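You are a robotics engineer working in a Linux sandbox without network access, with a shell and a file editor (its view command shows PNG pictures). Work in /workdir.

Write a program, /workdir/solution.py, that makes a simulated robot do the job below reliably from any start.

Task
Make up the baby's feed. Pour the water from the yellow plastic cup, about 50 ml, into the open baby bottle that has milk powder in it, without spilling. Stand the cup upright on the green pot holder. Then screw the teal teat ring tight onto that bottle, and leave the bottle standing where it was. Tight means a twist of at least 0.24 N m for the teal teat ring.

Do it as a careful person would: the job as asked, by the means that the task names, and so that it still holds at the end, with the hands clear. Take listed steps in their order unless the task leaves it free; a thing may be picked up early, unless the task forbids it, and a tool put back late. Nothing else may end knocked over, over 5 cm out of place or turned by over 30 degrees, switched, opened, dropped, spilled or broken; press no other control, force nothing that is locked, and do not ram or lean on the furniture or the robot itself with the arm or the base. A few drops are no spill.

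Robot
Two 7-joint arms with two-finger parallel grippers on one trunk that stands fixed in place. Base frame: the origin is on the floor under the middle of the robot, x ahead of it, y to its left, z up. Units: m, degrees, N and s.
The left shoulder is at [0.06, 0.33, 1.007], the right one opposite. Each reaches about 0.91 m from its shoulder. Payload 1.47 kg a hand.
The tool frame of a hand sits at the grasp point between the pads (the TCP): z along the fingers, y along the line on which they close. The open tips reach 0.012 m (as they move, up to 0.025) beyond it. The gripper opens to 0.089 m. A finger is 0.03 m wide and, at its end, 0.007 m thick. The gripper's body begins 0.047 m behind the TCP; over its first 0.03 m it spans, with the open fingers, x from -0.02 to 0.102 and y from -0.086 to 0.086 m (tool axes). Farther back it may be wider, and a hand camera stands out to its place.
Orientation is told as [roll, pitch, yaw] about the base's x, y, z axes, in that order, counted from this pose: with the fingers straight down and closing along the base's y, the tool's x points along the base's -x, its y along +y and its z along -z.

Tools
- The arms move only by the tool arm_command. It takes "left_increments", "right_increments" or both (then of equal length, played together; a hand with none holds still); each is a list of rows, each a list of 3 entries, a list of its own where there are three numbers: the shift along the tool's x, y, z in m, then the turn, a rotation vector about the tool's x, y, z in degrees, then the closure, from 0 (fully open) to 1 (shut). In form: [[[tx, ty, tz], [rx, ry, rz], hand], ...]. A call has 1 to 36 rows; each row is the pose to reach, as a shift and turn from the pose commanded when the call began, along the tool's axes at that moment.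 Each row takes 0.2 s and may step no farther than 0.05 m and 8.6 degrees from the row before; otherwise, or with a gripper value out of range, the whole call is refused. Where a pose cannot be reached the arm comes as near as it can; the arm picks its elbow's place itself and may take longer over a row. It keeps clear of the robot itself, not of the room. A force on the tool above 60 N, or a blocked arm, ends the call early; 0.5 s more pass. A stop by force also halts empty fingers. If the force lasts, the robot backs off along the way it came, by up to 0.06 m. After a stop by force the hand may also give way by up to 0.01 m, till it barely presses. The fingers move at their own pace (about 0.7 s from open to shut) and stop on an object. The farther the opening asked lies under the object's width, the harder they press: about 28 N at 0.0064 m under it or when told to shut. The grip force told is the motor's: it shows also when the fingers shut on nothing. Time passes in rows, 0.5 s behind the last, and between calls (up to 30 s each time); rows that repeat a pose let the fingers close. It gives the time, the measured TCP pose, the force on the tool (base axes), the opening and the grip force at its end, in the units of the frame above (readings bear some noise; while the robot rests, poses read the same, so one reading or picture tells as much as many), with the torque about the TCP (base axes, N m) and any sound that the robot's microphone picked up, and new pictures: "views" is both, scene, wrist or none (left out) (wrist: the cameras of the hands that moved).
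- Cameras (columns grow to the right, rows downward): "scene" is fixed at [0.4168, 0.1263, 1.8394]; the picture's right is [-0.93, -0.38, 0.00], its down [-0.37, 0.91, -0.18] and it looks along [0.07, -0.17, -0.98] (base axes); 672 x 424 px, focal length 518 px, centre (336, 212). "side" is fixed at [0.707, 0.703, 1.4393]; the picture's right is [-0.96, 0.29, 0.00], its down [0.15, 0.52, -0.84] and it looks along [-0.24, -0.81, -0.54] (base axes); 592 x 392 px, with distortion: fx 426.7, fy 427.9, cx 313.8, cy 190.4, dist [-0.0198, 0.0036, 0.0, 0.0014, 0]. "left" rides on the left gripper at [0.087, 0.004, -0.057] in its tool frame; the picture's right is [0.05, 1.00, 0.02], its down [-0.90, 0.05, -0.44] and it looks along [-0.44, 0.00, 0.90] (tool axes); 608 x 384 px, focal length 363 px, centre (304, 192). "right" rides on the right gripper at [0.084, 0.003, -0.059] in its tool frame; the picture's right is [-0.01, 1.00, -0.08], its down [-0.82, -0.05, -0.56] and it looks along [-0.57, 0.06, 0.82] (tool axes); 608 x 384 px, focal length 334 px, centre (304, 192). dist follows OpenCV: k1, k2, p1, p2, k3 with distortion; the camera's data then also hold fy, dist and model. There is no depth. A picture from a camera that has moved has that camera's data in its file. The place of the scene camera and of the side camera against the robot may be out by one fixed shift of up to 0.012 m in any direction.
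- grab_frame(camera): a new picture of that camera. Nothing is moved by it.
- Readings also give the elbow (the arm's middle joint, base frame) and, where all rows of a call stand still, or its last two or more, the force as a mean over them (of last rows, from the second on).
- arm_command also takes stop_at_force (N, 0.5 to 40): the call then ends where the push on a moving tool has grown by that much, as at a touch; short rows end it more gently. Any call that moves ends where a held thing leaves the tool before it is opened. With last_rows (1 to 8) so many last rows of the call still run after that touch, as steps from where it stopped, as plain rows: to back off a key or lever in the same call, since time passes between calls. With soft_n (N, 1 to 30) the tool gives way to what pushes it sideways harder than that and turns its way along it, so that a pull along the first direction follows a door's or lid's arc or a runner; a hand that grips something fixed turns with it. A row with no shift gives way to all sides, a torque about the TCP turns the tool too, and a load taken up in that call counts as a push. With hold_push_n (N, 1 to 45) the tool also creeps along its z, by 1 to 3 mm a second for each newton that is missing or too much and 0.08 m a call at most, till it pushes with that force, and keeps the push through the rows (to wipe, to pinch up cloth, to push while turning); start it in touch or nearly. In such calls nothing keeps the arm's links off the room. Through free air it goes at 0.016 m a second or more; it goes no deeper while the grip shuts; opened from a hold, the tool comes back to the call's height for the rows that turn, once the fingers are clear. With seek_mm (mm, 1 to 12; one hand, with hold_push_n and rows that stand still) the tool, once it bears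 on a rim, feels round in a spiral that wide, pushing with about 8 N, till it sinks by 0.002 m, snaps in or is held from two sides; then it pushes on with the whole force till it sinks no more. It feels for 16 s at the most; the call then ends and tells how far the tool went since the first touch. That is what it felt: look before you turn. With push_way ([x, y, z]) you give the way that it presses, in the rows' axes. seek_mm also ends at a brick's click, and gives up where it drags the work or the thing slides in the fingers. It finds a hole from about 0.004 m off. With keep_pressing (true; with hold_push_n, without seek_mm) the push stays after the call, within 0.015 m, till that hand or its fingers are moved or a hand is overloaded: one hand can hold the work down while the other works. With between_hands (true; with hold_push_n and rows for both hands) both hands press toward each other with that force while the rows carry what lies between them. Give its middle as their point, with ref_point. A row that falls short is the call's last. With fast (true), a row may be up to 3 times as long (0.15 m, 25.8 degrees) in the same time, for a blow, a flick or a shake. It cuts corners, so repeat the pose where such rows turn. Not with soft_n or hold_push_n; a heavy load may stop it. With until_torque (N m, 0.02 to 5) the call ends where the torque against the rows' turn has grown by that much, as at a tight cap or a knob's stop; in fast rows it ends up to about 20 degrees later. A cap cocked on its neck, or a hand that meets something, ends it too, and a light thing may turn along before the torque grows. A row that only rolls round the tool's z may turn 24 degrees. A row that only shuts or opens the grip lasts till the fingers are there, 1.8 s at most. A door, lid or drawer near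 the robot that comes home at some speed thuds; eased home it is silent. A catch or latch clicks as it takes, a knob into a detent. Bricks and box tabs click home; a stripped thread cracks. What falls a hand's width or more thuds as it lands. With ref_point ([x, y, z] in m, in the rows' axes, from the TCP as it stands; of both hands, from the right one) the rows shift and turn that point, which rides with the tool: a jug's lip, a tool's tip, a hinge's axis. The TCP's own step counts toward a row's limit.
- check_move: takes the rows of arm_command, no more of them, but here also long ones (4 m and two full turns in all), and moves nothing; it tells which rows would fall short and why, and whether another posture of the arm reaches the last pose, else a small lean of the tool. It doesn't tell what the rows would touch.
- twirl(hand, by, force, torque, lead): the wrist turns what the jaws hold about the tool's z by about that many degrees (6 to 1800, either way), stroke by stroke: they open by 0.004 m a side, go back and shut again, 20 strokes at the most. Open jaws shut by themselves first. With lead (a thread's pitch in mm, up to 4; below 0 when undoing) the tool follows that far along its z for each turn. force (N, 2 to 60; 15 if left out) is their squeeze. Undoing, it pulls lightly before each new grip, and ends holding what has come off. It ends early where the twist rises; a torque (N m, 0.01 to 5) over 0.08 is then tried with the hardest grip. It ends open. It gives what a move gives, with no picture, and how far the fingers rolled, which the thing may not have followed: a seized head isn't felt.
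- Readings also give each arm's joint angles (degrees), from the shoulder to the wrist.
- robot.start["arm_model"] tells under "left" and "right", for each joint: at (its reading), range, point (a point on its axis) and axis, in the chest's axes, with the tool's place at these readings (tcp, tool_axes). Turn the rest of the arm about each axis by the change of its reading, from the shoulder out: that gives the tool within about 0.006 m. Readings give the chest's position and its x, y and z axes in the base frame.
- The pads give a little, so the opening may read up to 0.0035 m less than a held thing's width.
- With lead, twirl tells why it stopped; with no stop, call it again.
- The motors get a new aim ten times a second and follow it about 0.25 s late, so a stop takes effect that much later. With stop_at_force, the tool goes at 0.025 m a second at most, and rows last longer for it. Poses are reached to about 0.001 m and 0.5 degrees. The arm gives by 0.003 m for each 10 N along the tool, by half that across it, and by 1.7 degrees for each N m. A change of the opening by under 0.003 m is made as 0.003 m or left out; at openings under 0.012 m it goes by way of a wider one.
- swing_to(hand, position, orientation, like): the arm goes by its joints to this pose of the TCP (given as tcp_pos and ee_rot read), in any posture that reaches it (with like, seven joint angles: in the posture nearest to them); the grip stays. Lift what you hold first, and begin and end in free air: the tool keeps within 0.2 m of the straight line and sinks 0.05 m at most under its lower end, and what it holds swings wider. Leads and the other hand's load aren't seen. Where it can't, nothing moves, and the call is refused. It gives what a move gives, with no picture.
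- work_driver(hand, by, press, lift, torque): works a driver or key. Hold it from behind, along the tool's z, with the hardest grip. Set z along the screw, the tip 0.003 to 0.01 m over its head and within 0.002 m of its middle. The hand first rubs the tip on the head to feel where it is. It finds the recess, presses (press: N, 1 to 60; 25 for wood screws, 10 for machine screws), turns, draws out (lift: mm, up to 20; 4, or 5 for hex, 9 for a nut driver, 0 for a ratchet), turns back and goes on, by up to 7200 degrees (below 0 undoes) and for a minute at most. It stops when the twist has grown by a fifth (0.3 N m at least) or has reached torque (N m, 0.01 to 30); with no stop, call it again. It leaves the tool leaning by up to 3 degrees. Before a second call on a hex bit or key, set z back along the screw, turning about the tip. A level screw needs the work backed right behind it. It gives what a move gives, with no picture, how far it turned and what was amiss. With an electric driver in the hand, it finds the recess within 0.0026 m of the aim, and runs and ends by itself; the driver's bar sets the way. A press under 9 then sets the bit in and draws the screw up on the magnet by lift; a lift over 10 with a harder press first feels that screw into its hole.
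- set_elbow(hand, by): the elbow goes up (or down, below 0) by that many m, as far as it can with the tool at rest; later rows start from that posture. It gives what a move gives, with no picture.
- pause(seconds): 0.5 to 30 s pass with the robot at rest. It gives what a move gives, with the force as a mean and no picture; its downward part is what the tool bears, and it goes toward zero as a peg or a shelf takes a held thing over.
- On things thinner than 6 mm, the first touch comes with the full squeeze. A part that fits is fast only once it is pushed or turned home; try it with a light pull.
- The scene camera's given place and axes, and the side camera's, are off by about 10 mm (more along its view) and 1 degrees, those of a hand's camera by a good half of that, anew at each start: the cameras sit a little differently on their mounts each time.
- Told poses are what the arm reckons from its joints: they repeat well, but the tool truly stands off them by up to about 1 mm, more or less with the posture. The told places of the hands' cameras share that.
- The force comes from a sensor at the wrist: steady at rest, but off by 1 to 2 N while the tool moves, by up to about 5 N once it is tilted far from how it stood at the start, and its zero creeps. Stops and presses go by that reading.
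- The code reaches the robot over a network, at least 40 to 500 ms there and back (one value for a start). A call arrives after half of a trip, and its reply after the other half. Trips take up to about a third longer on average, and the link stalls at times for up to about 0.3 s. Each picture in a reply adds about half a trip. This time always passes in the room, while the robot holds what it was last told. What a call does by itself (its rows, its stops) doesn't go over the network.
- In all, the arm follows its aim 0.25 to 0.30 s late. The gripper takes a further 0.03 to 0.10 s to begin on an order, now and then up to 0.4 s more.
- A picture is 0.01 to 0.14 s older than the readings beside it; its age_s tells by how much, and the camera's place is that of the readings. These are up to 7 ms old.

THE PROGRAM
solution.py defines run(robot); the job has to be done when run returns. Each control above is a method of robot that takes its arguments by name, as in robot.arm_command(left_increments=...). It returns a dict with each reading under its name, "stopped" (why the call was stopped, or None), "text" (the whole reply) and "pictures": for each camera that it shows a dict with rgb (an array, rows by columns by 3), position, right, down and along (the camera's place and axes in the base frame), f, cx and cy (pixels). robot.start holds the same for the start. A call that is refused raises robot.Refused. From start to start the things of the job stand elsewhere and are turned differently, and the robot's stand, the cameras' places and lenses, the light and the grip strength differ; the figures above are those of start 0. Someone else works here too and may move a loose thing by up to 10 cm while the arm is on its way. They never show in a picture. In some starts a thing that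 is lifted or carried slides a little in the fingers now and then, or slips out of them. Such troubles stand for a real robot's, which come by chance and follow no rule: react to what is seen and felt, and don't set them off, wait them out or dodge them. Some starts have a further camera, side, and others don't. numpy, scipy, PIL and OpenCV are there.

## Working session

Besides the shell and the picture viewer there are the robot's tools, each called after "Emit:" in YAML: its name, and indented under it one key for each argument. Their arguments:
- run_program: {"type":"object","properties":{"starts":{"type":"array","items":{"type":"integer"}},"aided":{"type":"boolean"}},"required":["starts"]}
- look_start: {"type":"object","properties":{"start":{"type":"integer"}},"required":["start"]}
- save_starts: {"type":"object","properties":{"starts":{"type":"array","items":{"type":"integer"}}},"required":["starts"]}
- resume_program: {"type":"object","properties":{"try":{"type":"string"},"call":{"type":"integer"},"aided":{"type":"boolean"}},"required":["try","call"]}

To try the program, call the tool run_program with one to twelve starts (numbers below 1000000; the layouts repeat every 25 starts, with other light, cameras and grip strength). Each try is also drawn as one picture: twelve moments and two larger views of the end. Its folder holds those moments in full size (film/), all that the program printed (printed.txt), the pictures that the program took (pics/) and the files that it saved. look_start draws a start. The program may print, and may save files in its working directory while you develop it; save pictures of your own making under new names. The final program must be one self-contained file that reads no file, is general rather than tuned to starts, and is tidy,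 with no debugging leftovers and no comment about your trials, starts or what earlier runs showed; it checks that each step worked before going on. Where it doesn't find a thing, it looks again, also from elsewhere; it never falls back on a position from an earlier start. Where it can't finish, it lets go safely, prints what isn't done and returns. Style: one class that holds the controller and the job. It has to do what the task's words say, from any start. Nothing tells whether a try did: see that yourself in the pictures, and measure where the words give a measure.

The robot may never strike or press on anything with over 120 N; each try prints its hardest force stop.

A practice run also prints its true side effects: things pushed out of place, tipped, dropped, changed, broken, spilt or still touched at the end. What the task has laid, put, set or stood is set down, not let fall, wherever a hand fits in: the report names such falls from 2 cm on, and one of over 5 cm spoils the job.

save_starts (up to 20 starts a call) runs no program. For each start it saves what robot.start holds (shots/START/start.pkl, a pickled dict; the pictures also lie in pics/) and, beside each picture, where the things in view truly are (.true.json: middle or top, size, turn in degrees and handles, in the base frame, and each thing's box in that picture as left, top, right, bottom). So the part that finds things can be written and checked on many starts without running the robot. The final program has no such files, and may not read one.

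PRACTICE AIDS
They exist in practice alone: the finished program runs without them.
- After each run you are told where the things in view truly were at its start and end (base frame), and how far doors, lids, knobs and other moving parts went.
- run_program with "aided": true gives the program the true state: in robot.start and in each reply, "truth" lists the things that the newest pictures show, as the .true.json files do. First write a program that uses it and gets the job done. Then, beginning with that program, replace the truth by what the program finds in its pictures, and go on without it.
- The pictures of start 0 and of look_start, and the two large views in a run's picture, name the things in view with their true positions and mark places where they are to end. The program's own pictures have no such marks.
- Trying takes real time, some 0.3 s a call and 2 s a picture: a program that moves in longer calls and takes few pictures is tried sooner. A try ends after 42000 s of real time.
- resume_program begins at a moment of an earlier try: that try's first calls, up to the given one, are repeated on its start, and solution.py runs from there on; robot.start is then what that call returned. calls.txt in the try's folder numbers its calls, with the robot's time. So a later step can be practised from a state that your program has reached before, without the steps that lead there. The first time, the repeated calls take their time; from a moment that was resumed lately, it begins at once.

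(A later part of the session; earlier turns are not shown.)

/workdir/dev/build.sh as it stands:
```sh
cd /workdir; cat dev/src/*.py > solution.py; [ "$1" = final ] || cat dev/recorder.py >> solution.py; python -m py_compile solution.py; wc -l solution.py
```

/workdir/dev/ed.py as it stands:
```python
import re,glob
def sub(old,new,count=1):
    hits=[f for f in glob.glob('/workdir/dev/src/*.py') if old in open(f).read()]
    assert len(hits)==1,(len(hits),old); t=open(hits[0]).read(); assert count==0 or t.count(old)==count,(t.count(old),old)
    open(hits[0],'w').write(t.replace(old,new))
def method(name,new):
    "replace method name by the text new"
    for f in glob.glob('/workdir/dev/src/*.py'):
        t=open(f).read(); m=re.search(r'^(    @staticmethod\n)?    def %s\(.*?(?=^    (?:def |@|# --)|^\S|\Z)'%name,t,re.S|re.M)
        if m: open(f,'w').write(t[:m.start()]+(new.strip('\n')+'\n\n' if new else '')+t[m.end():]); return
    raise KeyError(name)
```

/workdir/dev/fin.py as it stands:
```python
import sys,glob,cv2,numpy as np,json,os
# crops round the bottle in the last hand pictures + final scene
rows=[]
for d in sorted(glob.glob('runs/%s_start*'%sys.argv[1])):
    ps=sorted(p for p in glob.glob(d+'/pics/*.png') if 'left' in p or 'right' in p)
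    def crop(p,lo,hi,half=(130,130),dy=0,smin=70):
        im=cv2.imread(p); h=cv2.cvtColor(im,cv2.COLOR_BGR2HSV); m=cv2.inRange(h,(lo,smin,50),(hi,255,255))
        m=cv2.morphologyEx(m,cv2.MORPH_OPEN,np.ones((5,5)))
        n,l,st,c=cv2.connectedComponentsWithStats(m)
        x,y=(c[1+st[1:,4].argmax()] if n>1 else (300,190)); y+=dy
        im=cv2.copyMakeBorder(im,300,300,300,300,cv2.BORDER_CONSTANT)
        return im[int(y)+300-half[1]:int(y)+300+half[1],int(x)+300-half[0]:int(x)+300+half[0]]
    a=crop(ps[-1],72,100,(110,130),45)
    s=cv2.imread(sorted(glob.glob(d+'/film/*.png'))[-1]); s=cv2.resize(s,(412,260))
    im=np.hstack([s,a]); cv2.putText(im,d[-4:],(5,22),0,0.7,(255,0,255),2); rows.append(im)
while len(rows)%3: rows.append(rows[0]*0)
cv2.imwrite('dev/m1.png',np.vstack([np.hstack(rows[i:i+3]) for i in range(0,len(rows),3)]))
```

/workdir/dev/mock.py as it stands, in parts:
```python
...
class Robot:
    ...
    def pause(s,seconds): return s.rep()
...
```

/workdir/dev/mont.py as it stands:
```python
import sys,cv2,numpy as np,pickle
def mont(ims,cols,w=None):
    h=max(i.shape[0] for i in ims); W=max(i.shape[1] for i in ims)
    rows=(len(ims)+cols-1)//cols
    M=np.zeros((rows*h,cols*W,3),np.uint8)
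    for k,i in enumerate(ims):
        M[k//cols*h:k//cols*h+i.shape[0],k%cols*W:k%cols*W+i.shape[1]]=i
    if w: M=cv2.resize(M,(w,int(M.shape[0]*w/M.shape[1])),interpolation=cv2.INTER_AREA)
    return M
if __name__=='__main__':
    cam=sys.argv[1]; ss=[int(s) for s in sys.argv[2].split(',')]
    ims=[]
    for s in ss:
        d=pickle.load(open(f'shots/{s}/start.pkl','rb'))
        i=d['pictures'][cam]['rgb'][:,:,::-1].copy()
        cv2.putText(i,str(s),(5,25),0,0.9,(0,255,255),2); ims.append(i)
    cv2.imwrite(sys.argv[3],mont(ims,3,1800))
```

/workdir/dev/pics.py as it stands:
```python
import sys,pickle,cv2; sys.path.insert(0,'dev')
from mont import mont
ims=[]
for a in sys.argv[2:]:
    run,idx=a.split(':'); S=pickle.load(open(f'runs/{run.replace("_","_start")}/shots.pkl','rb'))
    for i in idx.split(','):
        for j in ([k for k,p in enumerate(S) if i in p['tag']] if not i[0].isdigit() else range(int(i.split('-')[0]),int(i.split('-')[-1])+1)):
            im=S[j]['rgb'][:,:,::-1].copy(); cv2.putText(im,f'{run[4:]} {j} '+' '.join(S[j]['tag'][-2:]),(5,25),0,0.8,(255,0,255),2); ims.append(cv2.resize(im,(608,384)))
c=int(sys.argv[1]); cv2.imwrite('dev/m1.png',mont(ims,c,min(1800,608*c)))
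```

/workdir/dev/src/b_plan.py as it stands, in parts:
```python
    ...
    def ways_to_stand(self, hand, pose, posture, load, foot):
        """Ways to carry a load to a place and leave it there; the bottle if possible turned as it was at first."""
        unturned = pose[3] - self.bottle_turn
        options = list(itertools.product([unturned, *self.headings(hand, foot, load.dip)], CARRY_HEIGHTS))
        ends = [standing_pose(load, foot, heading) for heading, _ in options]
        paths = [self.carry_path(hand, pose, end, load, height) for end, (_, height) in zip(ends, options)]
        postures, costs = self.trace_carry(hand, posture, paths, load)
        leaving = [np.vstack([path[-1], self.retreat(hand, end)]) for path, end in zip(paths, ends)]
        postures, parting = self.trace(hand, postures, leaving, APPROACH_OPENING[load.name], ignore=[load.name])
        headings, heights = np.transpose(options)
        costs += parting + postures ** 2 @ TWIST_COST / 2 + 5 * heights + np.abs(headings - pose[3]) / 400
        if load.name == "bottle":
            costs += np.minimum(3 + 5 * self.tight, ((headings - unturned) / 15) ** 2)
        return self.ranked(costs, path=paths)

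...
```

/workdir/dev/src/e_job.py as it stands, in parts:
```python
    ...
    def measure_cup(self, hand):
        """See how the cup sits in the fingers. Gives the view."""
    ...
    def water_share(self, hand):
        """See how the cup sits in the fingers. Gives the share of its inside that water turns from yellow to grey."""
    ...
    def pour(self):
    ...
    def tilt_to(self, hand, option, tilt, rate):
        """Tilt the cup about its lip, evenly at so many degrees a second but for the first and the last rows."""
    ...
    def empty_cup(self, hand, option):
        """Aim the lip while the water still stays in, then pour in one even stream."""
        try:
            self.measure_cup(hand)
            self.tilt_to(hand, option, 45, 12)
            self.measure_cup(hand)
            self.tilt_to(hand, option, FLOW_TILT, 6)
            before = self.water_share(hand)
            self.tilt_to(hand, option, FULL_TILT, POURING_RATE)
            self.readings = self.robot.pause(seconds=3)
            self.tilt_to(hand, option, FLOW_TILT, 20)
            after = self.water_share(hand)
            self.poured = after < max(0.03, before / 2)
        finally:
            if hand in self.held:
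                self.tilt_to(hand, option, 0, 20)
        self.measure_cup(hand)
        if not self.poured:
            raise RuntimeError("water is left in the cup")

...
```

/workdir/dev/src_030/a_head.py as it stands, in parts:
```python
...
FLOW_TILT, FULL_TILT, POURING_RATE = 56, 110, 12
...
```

Emit:
run_program:
  starts: [2018,2021,2022,2023,2024,2002,2003,2004,2005,2007]
  aided: false

```text
start 2018: the program ran to its end; ended at 450 s after 226 calls; force stops 0; side effects: none; picture: runs/031_start2018/film.png
truly, at the start (base frame, m): plastic cup middle [0.487, -0.319, 0.892], turned 70.0 degrees; baby bottle middle [0.711, -0.562, 0.888], turned 79.0 degrees; pot holder middle [0.608, -0.127, 0.847], turned -109.0 degrees; kettle lid middle [0.384, -0.689, 1.026], turned to -0.0 degrees (shut 0.0, open 80.0); kettle switch middle [0.277, -0.694, 1.03], turned to 0.0 degrees (shut 0.0, open 12.0); teal teat ring middle [0.321, -0.524, 0.869], turned -141.0 degrees; jar lid middle [0.478, -0.46, 0.849], turned -174.0 degrees; electric kettle middle [0.357, -0.69, 0.938], turned -177.0 degrees; milk powder jar middle [0.587, -0.377, 0.889], turned 180.0 degrees; measuring scoop middle [0.584, -0.398, 0.882], turned 89.0 degrees
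truly, at the end (base frame, m): plastic cup middle [0.61, -0.127, 0.902], turned 86.0 degrees; baby bottle middle [0.711, -0.562, 0.888], turned 78.0 degrees; pot holder middle [0.608, -0.127, 0.847], turned -109.0 degrees; kettle switch middle [0.277, -0.694, 1.03], turned to 0.0 degrees (shut 0.0, open 12.0); kettle lid middle [0.384, -0.689, 1.026], turned to -0.0 degrees (shut 0.0, open 80.0); electric kettle middle [0.357, -0.69, 0.938], turned -177.0 degrees
truly, parts that move: kettle lid turns from 0 (shut) to 80 (open) degrees: -0 at the start, -0 to -0 on the way, -0 at the end; kettle switch turns from 0 (shut) to 12 (open) degrees: 0 at the start, 0 to 0 on the way, 0 at the end; right socket switch turns from -7 (shut) to 7 (open) degrees: -7 at the start, -7 to -7 on the way, -7 at the end; left socket switch turns from -7 (shut) to 7 (open) degrees: -7 at the start, -7 to -7 on the way, -7 at the end; sink light switch turns from -7 (shut) to 7 (open) degrees: -7 at the start, -7 to -7 on the way, -7 at the end; ceiling light switch turns from -7 (shut) to 7 (open) degrees: 7 at the start, 7 to 7 on the way, 7 at the end; right middle cupboard door turns from 0 (shut) to 92 (open) degrees: 0 at the start, 0 to 0 on the way, 0 at the end
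The ring is tight at 0.43 N m after 790 degrees.
The feed is made up.

start 2021: the program ran to its end; ended at 347 s after 190 calls; force stops 0; side effects: none; picture: runs/031_start2021/film.png
truly, at the start (base frame, m): plastic cup middle [0.566, -0.104, 0.902], turned 159.0 degrees; baby bottle middle [0.497, -0.286, 0.898], turned -173.0 degrees; pot holder middle [0.722, 0.218, 0.858], turned -1.0 degrees; teal teat ring middle [0.589, -0.309, 0.879], turned -37.0 degrees
truly, at the end (base frame, m): plastic cup middle [0.718, 0.207, 0.912], turned 159.0 degrees; baby bottle middle [0.498, -0.286, 0.898], turned -174.0 degrees; pot holder middle [0.722, 0.219, 0.858], turned -1.0 degrees
truly, parts that move: kettle switch turns from 0 (shut) to 12 (open) degrees: 0 at the start, 0 to 0 on the way, 0 at the end; kettle lid turns from 0 (shut) to 80 (open) degrees: -0 at the start, -0 to -0 on the way, -0 at the end
The ring is tight at 0.44 N m after 794 degrees.
The feed is made up.

start 2022: the program ran to its end; ended at 463 s after 226 calls; force stops 0; side effects: none; picture: runs/031_start2022/film.png
truly, at the start (base frame, m): plastic cup middle [0.475, -0.078, 0.895], turned 2.0 degrees; baby bottle middle [0.693, -0.249, 0.891], turned 159.0 degrees; pot holder middle [0.439, 0.144, 0.85], turned -118.0 degrees; teal teat ring middle [0.508, -0.176, 0.872], turned -108.0 degrees; milk powder jar middle [0.607, -0.033, 0.892], turned -105.0 degrees; kettle switch middle [0.591, -0.486, 1.033], turned to 0.0 degrees (shut 0.0, open 12.0); measuring scoop middle [0.626, -0.041, 0.885], turned 164.0 degrees
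truly, at the end (base frame, m): plastic cup middle [0.436, 0.14, 0.905], turned -20.0 degrees; baby bottle middle [0.693, -0.248, 0.891], turned 160.0 degrees; pot holder middle [0.439, 0.144, 0.85], turned -118.0 degrees; kettle switch middle [0.591, -0.486, 1.033], turned to 0.0 degrees (shut 0.0, open 12.0)
truly, parts that move: kettle switch turns from 0 (shut) to 12 (open) degrees: 0 at the start, 0 to 0 on the way, 0 at the end; kettle lid turns from 0 (shut) to 80 (open) degrees: -0 at the start, -0 to -0 on the way, -0 at the end
The ring is tight at 0.42 N m after 789 degrees.
The feed is made up.

start 2023: the program ran to its end; ended at 347 s after 186 calls; force stops 0; side effects: none; picture: runs/031_start2023/film.png
truly, at the start (base frame, m): plastic cup middle [0.436, -0.04, 0.91], turned -99.0 degrees; baby bottle middle [0.484, -0.186, 0.906], turned 84.0 degrees; pot holder middle [0.54, 0.164, 0.865], turned 6.0 degrees; teal teat ring middle [0.588, -0.204, 0.887], turned -97.0 degrees
truly, at the end (base frame, m): plastic cup middle [0.538, 0.154, 0.92], turned -101.0 degrees; baby bottle middle [0.484, -0.187, 0.906], turned 83.0 degrees; pot holder middle [0.541, 0.164, 0.865], turned 6.0 degrees
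truly, parts that move: kettle switch turns from 0 (shut) to 12 (open) degrees: 0 at the start, 0 to 0 on the way, 0 at the end; kettle lid turns from 0 (shut) to 80 (open) degrees: -0 at the start, -0 to -0 on the way, -0 at the end
The ring is tight at 0.43 N m after 791 degrees.
The feed is made up.

start 2024: the program ran to its end; ended at 468 s after 227 calls; force stops 0; side effects: none; picture: runs/031_start2024/film.png
truly, at the start (base frame, m): plastic cup middle [0.429, 0.319, 0.904], turned -98.0 degrees; baby bottle middle [0.716, 0.464, 0.9], turned -31.0 degrees; pot holder middle [0.354, 0.531, 0.86], turned 127.0 degrees; jar lid middle [0.591, 0.38, 0.861], turned -61.0 degrees; milk powder jar middle [0.612, 0.504, 0.901], turned -22.0 degrees; teal teat ring middle [0.576, 0.177, 0.881], turned -22.0 degrees; measuring scoop middle [0.623, 0.523, 0.895], turned -113.0 degrees
truly, at the end (base frame, m): plastic cup middle [0.356, 0.531, 0.914], turned -71.0 degrees; baby bottle middle [0.715, 0.462, 0.9], turned -8.0 degrees; pot holder middle [0.354, 0.531, 0.86], turned 127.0 degrees
truly, parts that move: ceiling light switch turns from -7 (shut) to 7 (open) degrees: 7 at the start, 7 to 7 on the way, 7 at the end; sink light switch turns from -7 (shut) to 7 (open) degrees: -7 at the start, -7 to -7 on the way, -7 at the end; left socket switch turns from -7 (shut) to 7 (open) degrees: -7 at the start, -7 to -7 on the way, -7 at the end; right socket switch turns from -7 (shut) to 7 (open) degrees: -7 at the start, -7 to -7 on the way, -7 at the end; kettle lid turns from 0 (shut) to 80 (open) degrees: -0 at the start, -0 to -0 on the way, -0 at the end; kettle switch turns from 0 (shut) to 12 (open) degrees: 0 at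 the start, 0 to 0 on the way, 0 at the end
The ring is tight at 0.43 N m after 810 degrees.
The feed is made up.

start 2002: the program ran to its end; ended at 470 s after 225 calls; force stops 0; side effects: none; picture: runs/031_start2002/film.png
truly, at the start (base frame, m): plastic cup middle [0.573, -0.164, 0.903], turned 67.0 degrees; baby bottle middle [0.707, -0.244, 0.899], turned -10.0 degrees; pot holder middle [0.515, 0.212, 0.859], turned 83.0 degrees; kettle switch middle [0.612, -0.509, 1.041], turned to 0.0 degrees (shut 0.0, open 12.0); teal teat ring middle [0.598, -0.252, 0.88], turned -121.0 degrees
truly, at the end (base frame, m): plastic cup middle [0.525, 0.21, 0.913], turned 127.0 degrees; baby bottle middle [0.707, -0.245, 0.899], turned -11.0 degrees; pot holder middle [0.515, 0.212, 0.859], turned 83.0 degrees; kettle switch middle [0.612, -0.509, 1.041], turned to 0.0 degrees (shut 0.0, open 12.0)
truly, parts that move: kettle switch turns from 0 (shut) to 12 (open) degrees: 0 at the start, 0 to 0 on the way, 0 at the end; ceiling light switch turns from -7 (shut) to 7 (open) degrees: 7 at the start, 7 to 7 on the way, 7 at the end; kettle lid turns from 0 (shut) to 80 (open) degrees: -0 at the start, -0 to -0 on the way, -0 at the end
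The ring is tight at 0.41 N m after 793 degrees.
The feed is made up.

start 2003: the program ran to its end; ended at 351 s after 193 calls; force stops 0; side effects: none; picture: runs/031_start2003/film.png
truly, at the start (base frame, m): plastic cup middle [0.498, -0.25, 0.9], turned -68.0 degrees; baby bottle middle [0.561, -0.134, 0.896], turned -107.0 degrees; pot holder middle [0.704, 0.227, 0.856], turned -1.0 degrees; kettle switch middle [0.682, -0.404, 1.038], turned to 0.0 degrees (shut 0.0, open 12.0); teal teat ring middle [0.644, -0.219, 0.877], turned -121.0 degrees
truly, at the end (base frame, m): plastic cup middle [0.702, 0.222, 0.91], turned -67.0 degrees; baby bottle middle [0.561, -0.134, 0.896], turned -107.0 degrees; pot holder middle [0.704, 0.228, 0.856], turned -1.0 degrees
truly, parts that move: kettle switch turns from 0 (shut) to 12 (open) degrees: 0 at the start, 0 to 0 on the way, 0 at the end; kettle lid turns from 0 (shut) to 80 (open) degrees: -0 at the start, -0 to -0 on the way, -0 at the end
The ring is tight at 0.43 N m after 793 degrees.
The feed is made up.

start 2004: the program ran to its end; ended at 499 s after 227 calls; force stops 0; side effects: none; picture: runs/031_start2004/film.png
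truly, at the start (base frame, m): plastic cup middle [0.432, -0.246, 0.895], turned 38.0 degrees; baby bottle middle [0.786, -0.171, 0.891], turned -71.0 degrees; pot holder middle [0.821, 0.161, 0.85], turned 98.0 degrees; jar lid middle [0.606, -0.11, 0.852], turned -104.0 degrees; milk powder jar middle [0.68, 0.039, 0.892], turned -97.0 degrees
truly, at the end (base frame, m): plastic cup middle [0.815, 0.16, 0.905], turned 53.0 degrees; baby bottle middle [0.787, -0.172, 0.891], turned -72.0 degrees; pot holder middle [0.821, 0.161, 0.85], turned 98.0 degrees
truly, parts that move: right socket switch turns from -7 (shut) to 7 (open) degrees: -7 at the start, -7 to -7 on the way, -7 at the end; left socket switch turns from -7 (shut) to 7 (open) degrees: -7 at the start, -7 to -7 on the way, -7 at the end; kettle lid turns from 0 (shut) to 80 (open) degrees: -0 at the start, -0 to -0 on the way, -0 at the end; kettle switch turns from 0 (shut) to 12 (open) degrees: 0 at the start, 0 to 0 on the way, 0 at the end
The ring is tight at 0.43 N m after 785 degrees.
The feed is made up.

start 2005: the program ran to its end; ended at 361 s after 192 calls; force stops 0; side effects: none; picture: runs/031_start2005/film.png
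truly, at the start (base frame, m): plastic cup middle [0.568, -0.031, 0.9], turned -43.0 degrees; baby bottle middle [0.52, -0.152, 0.896], turned -105.0 degrees; pot holder middle [0.568, 0.297, 0.855], turned -145.0 degrees; teal teat ring middle [0.59, -0.189, 0.877], turned -125.0 degrees
truly, at the end (base frame, m): plastic cup middle [0.566, 0.292, 0.909], turned -39.0 degrees; baby bottle middle [0.52, -0.152, 0.896], turned -107.0 degrees; pot holder middle [0.568, 0.297, 0.855], turned -145.0 degrees
truly, parts that move: kettle lid turns from 0 (shut) to 80 (open) degrees: -0 at the start, -0 to -0 on the way, -0 at the end; kettle switch turns from 0 (shut) to 12 (open) degrees: 0 at the start, 0 to 0 on the way, 0 at the end
The ring is tight at 0.45 N m after 793 degrees.
The feed is made up.

start 2007: the program ran to its end; ended at 395 s after 191 calls; force stops 0; side effects: none; picture: runs/031_start2007/film.png
truly, at the start (base frame, m): plastic cup middle [0.58, 0.092, 0.897], turned -3.0 degrees; baby bottle middle [0.515, -0.113, 0.893], turned 31.0 degrees; pot holder middle [0.653, 0.254, 0.853], turned -82.0 degrees; teal teat ring middle [0.519, -0.199, 0.874], turned -112.0 degrees; kettle lid middle [0.679, -0.382, 1.032], turned to -0.0 degrees (shut 0.0, open 80.0)
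truly, at the end (base frame, m): plastic cup middle [0.649, 0.25, 0.907], turned -2.0 degrees; baby bottle middle [0.515, -0.112, 0.893], turned 30.0 degrees; pot holder middle [0.653, 0.254, 0.853], turned -82.0 degrees; kettle switch middle [0.633, -0.479, 1.036], turned to 0.0 degrees (shut 0.0, open 12.0)
truly, parts that move: kettle lid turns from 0 (shut) to 80 (open) degrees: -0 at the start, -0 to -0 on the way, -0 at the end; kettle switch turns from 0 (shut) to 12 (open) degrees: 0 at the start, 0 to 0 on the way, 0 at the end; right middle cupboard door turns from 0 (shut) to 92 (open) degrees: 0 at the start, 0 to 0 on the way, 0 at the end
The ring is tight at 0.42 N m after 796 degrees.
The feed is made up.
```

```bash
cd /workdir && cut -c1-200 runs/031_start2024/log.txt; python dev/fin.py 031; grep -h "update_load ring" runs/031*/log.txt | cut -c1-80 | paste - - | head -12
```

```text
63   map_obstacles top 0.8540 {} mat [356 529] None cup [428 318] None bottle [716 463] None jar [605 500] None ring [575 176] None
63 shift call 41 pic 19 bottle [600.  50. 854.]
63 grasp call 41 pic 19 bottle left 3.2 [71.5  0.  20. ] [ 10  39  -6  92 -79  64 127]
101   refit bottle pic 19 [-0.8  0.8] err None q0.00
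103   refit bottle pic 20 [0.2 1.1] err None q0.00
103   refit bottle pic 20 [-0.  -0.6] err None q0.00
108   grasp w50.0
120   touch_down 0.2
125   refit bottle pic 21 [0.8 0.7] err None q0.00
130 grasp call 59 pic 22 cup left 1.4 [-91.8   0.   20. ] [ -36   14    5  128   51   91 -148]
144   refit cup pic 22 [ 0.3 -0.4] err None q0.00
146   refit cup pic 23 [0.3 0.8] err None q0.00
146   refit cup pic 23 [-0.1 -0.3] err None q0.00
151   grasp w68.4
160   refit bottle pic 25 [-0.6 -1.3] err None q0.00
164 empty_cup call 73 pic 26 [-57.3  -1.    7.5]
164   update_load cup [-50.1  -0.3  26. ] dip19.8 q0.0 w68.0
170   update_load cup [-49.7   0.3  26.7] dip20.1 q0.0 w68.0
174   update_load cup [-50.   -0.   27.6] dip20.8 q0.0 w68.0
174   water_share 0.21
189   update_load cup [-49.4   0.   28.3] dip21.1 q0.0 w67.2
189   water_share 0.07
194   update_load cup [-49.4  -0.   26.4] dip19.7 q0.0 w67.2
208   refit mat pic 32 [-0.4  0.7] err None q0.00
214   update_load cup [-40.9  -0.1  23. ] dip18.0 q0.0 w65.6
220   touch_down -0.8
226   refit cup pic 34 [0.9 1.5] err None q0.00
231 grasp call 104 pic 35 bottle right 1.5 [95.1  0.   8. ] [   8   42    7   94   87   73 -136]
243   refit bottle pic 35 [0.4 0.9] err None q0.00
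245   refit bottle pic 36 [-1.1 -0.1] err None q0.00
245   refit bottle pic 36 [0.5 0.1] err None q0.00
250   grasp w49.6
250 grasp call 113 pic 37 ring left 1.3 [43.4  0.  90. ] [ 16  18   0 108   0  52  60]
257   refit ring pic 37 [-0.3 -1. ] err None q0.00
259   refit ring pic 38 [-0.   0.1] err None q0.00
259   refit ring pic 38 [-0.2 -0.2] err None q0.00
264   grasp w45.2
270 seat call 122 pic 39
270   update_load ring [ 0.5 -0.1 24.2] dip88.6 q0.0 w45.2
276   touch_down -7.3
276   update_load ring [ 0.9 -0.1 24. ] dip90.7 q0.0 w45.2
276 screw call 129 pic 43
407   screw [0.01, -0.01, 0.42] 810
422   refit bottle pic 44 [ 0.6 -1.5] err None q0.00
428 shift call 209 pic 45 bottle [716.5 463.8 854. ]
428 grasp call 209 pic 45 bottle left 3.7 [47.5  0.  20. ] [ 53  39  -5  92 -67  79 130]
439   refit bottle pic 45 [0.1 0.7] err None q0.00
440   refit bottle pic 46 [-0.  -0.1] err None q0.00
440   refit bottle pic 46 [-0.  0.] err None q0.00
446   grasp w51.2
457   touch_down 1.2
462   refit bottle pic 47 [-0.7 -0.5] err None q0.00
468 end real 1297
263   update_load ring [ 0.4 -0.9 23.6] dip89.1 q0.0 w45.1	270   update_load ring [ 0.7 -0.3 23.6] dip90.3 q0.0 w45.1
202   update_load ring [ 0.7 -0.  24.7] dip88.5 q0.0 w45.6	211   update_load ring [-0.1  0.3 25. ] dip89.5 q0.0 w45.6
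286   update_load ring [ 0.1  0.7 23.7] dip89.3 q0.0 w45.2	297   update_load ring [ 0.5  0.7 23.9] dip91.2 q0.0 w45.2
212   update_load ring [ 0.1 -1.3 23.7] dip89.9 q0.0 w45.2	218   update_load ring [-0.4 -1.5 23.8] dip89.9 q0.0 w45.2
222   update_load ring [ 0.9 -0.8 23.9] dip89.2 q0.0 w45.2	229   update_load ring [ 0.8 -1.5 24.1] dip90.3 q0.0 w45.2
261   update_load ring [-0.8  1.  25. ] dip88.7 q0.0 w44.1	271   update_load ring [-0.5  1.  25.1] dip90.1 q0.0 w44.1
197   update_load ring [-0.5  0.1 23.1] dip89.1 q0.0 w45.1	203   update_load ring [-0.4  0.2 23. ] dip89.9 q0.0 w45.1
264   update_load ring [ 0.3  0.2 24.3] dip88.9 q0.0 w45.2	271   update_load ring [-0.2  0.4 24.3] dip90.2 q0.0 w45.2
201   update_load ring [ 0.2 -0.4 23.2] dip89.1 q0.0 w45.2	207   update_load ring [ 0.1 -0.2 23.3] dip90.0 q0.0 w45.2
270   update_load ring [ 0.5 -0.1 24.2] dip88.6 q0.0 w45.2	276   update_load ring [ 0.9 -0.1 24. ] dip90.7 q0.0 w45.2
```

View /workdir/dev/m1.png

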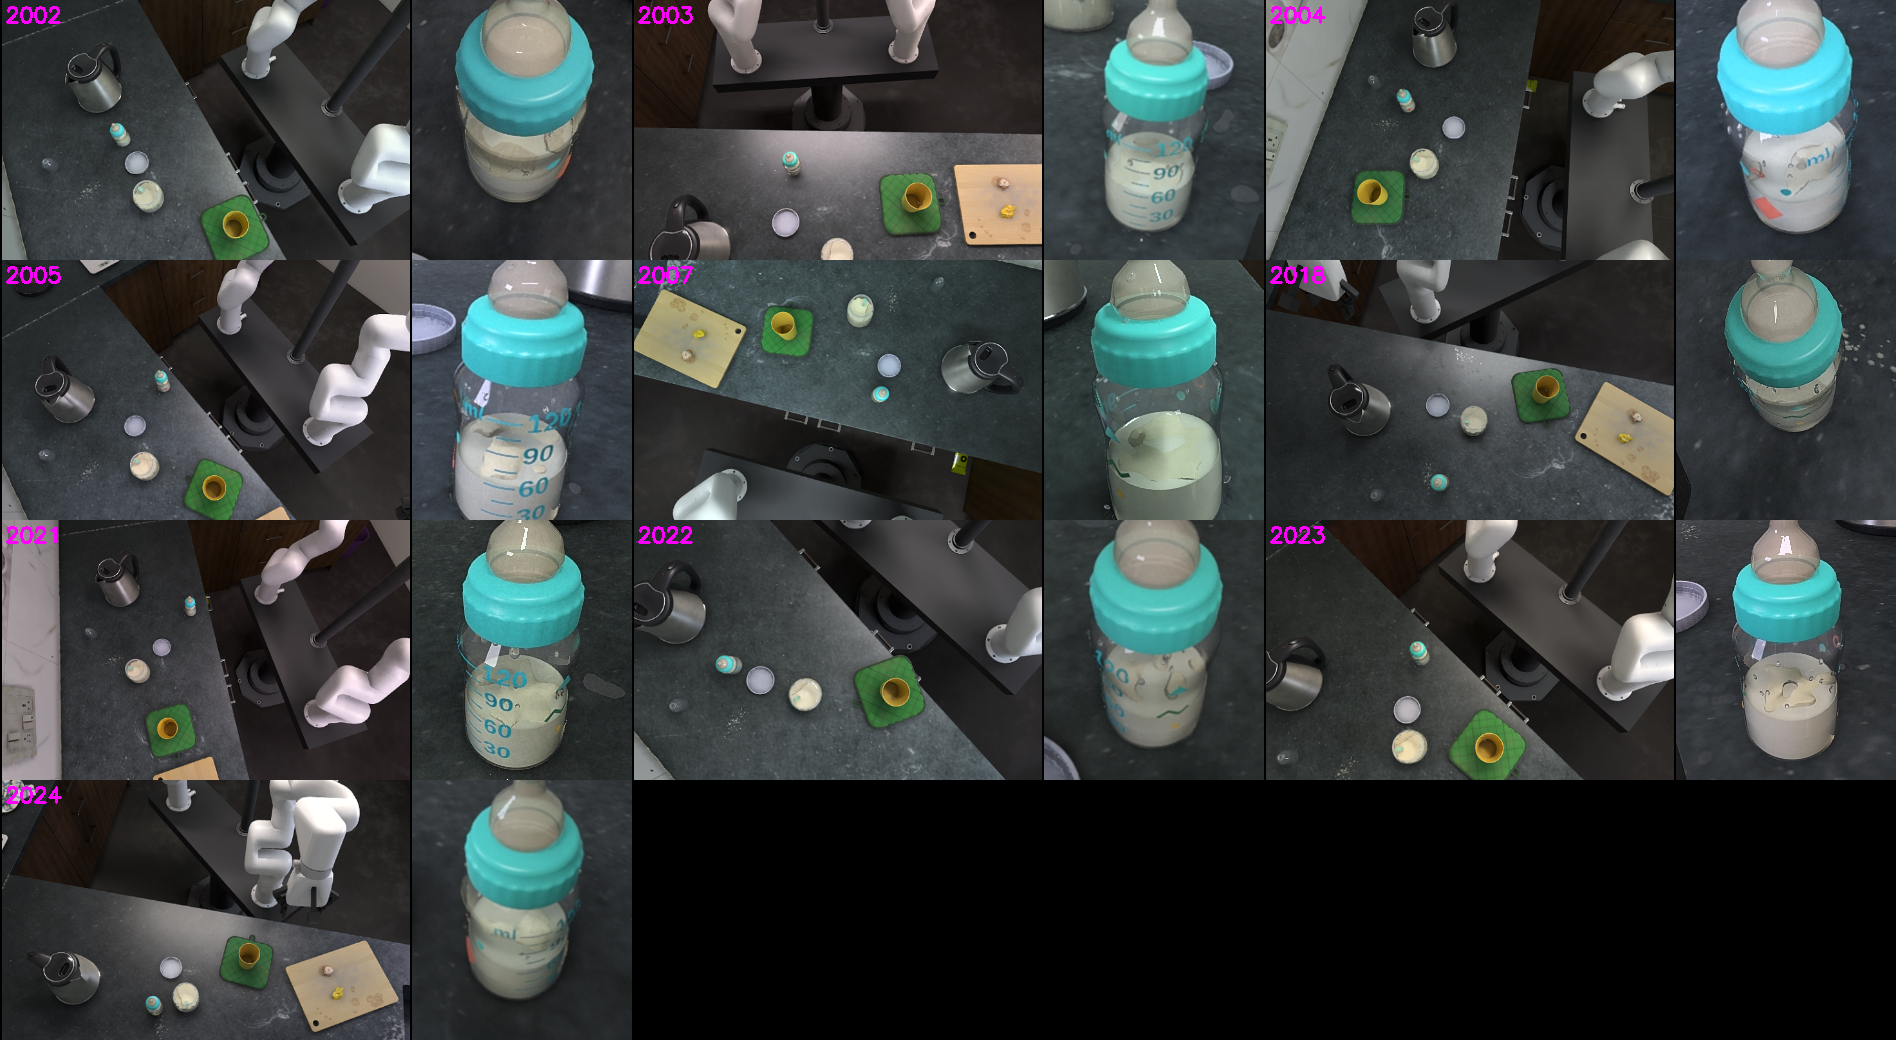

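```bash
cd /workdir; cat dev/raw.sh; awk '$1>=49 && $1<=55 || $1>=216 && $1<=222' runs/031_start2024/raw.txt | cut -c1-110; for d in runs/031*; do echo -n "${d: -4}: "; grep water_share $d/log.txt | awk '{printf "%s ",$3}'; grep -c shift $d/log.txt; done; for d in runs/02[67]*; do echo -n "${d: -4}: "; grep water_share $d/log.txt | awk '{printf "%s ",$3}'; done
```

```text
awk -v a=$2 -v b=$3 '$1!="#" && $2>=a && $2<=b' runs/$(echo $1|sed s/_/_start/)/raw.txt | sed 's/\[ *-*[0-9]* *-*[0-9]* *-*[0-9]* *-*[0-9]* *-*[0-9]* *-*[0-9]* *-*[0-9]*\]//; s/,//g; s/stopped in //' | cut -c1-165
49 107.0 arm_c l [0.7152, 0.4615, 0.9019] [-0.1, 70.1, -108.6] [-0.9, 0.2, 0.1] [0.01, -0.06, -0.14] 0.08 0.2 
50 108.2 arm_c l [0.7151, 0.4611, 0.9021] [-0.1, 70.1, -108.6] [-0.9, 0.1, 0.5] [-0.01, -0.05, -0.12] 0.05 27.
51 114.5 arm_c l [0.5985, 0.0465, 0.9766] [-0.9, 69.9, -118.2] [-0.8, 0.8, 0.0] [-0.05, -0.04, -0.17] 0.05 28.
52 116.0 arm_c l [0.5986, 0.0467, 0.9269] [-0.8, 70.0, -118.1] [-1.1, 0.6, -0.2] [-0.02, -0.08, -0.19] 0.05 27
53 119.9 arm_c l [0.5987, 0.0463, 0.9022] [-0.7, 70.0, -118.0] [-0.5, 0.8, 0.5] [-0.03, -0.08, -0.16] 0.05 27.
54 121.1 arm_c l [0.5987, 0.0463, 0.9023] [-0.7, 70.0, -118.0] [-1.0, 0.8, 0.2] [-0.06, -0.07, -0.2] 0.08 0.1 
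55 123.2 arm_c l [0.5679, -0.0118, 0.9263] [-0.7, 69.9, -118.0] [-1.0, 0.8, 0.0] [-0.02, -0.08, -0.18] 0.08 0.
217 444.5 arm_c l [0.5979, 0.047, 0.9023] [0.1, 70.2, -132.3] [-1.1, 0.6, 0.2] [-0.04, -0.08, -0.19] 0.0804 0.
218 445.8 arm_c l [0.5976, 0.0468, 0.9024] [0.1, 70.2, -132.3] [-1.5, 0.5, 0.3] [-0.03, -0.1, -0.2] 0.0512 28.
219 452.0 arm_c l [0.7148, 0.4605, 0.9768] [-0.2, 70.2, -108.8] [-0.6, 0.5, -0.8] [-0.02, -0.05, -0.12] 0.0508
220 453.5 arm_c l [0.715, 0.4602, 0.9271] [-0.2, 70.2, -108.8] [-0.5, 0.7, -0.6] [-0.05, -0.05, -0.12] 0.0504 
221 457.2 arm_c l [0.715, 0.4601, 0.9032] [-0.1, 70.1, -108.7] [-0.4, 1.0, 0.3] [-0.06, -0.05, -0.11] 0.0504 2
222 458.3 arm_c l [0.715, 0.4601, 0.9032] [-0.1, 70.1, -108.7] [-0.6, 0.7, 0.1] [-0.03, -0.05, -0.11] 0.0804 0
2002: 0.18 0.01 2
2003: 0.26 0.01 0
2004: 0.19 0.01 2
2005: 0.24 0.02 0
2007: 0.15 0.00 0
2018: 0.29 0.02 2
2021: 0.25 0.00 0
2022: 0.27 0.00 2
2023: 0.22 0.00 0
2024: 0.21 0.07 2
1013: 0.27 0.00 1016: 0.23 0.00 1017: 0.23 0.03 1018: 0.29 0.01 1019: 1021: 0.25 0.00 1022: 0.30 0.00 1023: 0.33 0.01 1026: 0.29 0.05 1031: 0.19 0.00 1040: 0.21 0.03 1049: 0.27 0.02 1013: 0.26 0.00 1027: 0.18 0.01 1028: 0.27 0.05 1029: 0.23 0.01 1030: 0.17 0.00 1032: 0.19 0.02 1033: 0.26 0.01 1035: 0.15 0.01 1044: 0.25 0.01 1045: 0.26 0.02 
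```

```bash
cd /workdir && python dev/pics.py 3 031_2024:28,29 031_2003:26 031_2003:32 031_2003:41 031_2021:32
```

```text
(no output)
```

View /workdir/dev/m1.png

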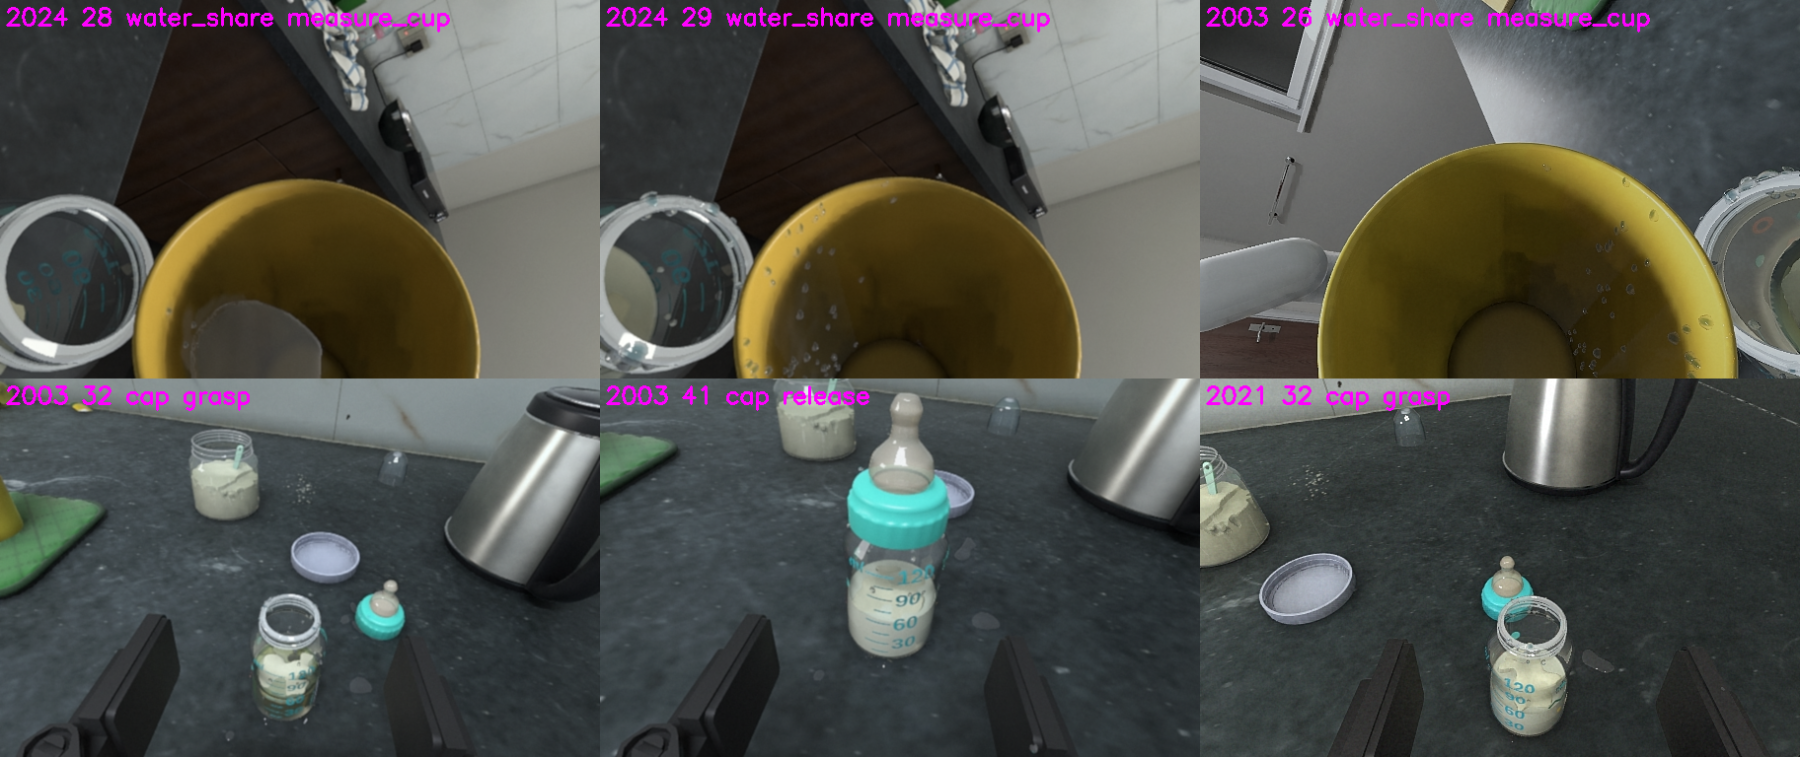

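```bash
cd /workdir && cat > dev/e1.py <<'E'
from ed import *
sub('''            costs += np.minimum(3 + 5 * self.tight, ((headings - unturned) / 15) ** 2)
''','''            costs += np.minimum(3, ((headings - unturned) / 15) ** 2) * (4 if self.tight else 1)
''')
method('empty_cup','''
    def drain(self, hand, option):
        """Pour in one even stream, let the cup drip, and tilt it back. Gives the water's share that is then seen."""
        self.tilt_to(hand, option, FULL_TILT, POURING_RATE)
        self.readings = self.robot.pause(seconds=3)
        self.tilt_to(hand, option, FLOW_TILT, 20)
        return self.water_share(hand)

    def empty_cup(self, hand, option):
        """Aim the lip while the water still stays in, then pour. Grey that a second tilt leaves is just a wet film."""
        try:
            self.measure_cup(hand)
            self.tilt_to(hand, option, 45, 12)
            self.measure_cup(hand)
            self.tilt_to(hand, option, FLOW_TILT, 6)
            before = self.water_share(hand)
            after = self.drain(hand, option)
            self.poured = after < max(0.03, before / 2) or self.drain(hand, option) > after - 0.03
        finally:
            if hand in self.held:
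                self.tilt_to(hand, option, 0, 20)
        self.measure_cup(hand)
        if not self.poured:
            raise RuntimeError("water is still running out of the cup")
''')
sub('''            self.poured = after < max(0.03, before / 2) or self.drain(hand, option) > after - 0.03
''','''            self.poured = after < empty or not empty < self.drain(hand, option) < after - 0.03
''')
sub('''            before = self.water_share(hand)
''','''            empty = max(0.03, self.water_share(hand) / 2)
''')
E
cd dev && python e1.py && cd .. && sh dev/build.sh && awk 'length>120' dev/src/*.py
```

```text
1575 solution.py
```

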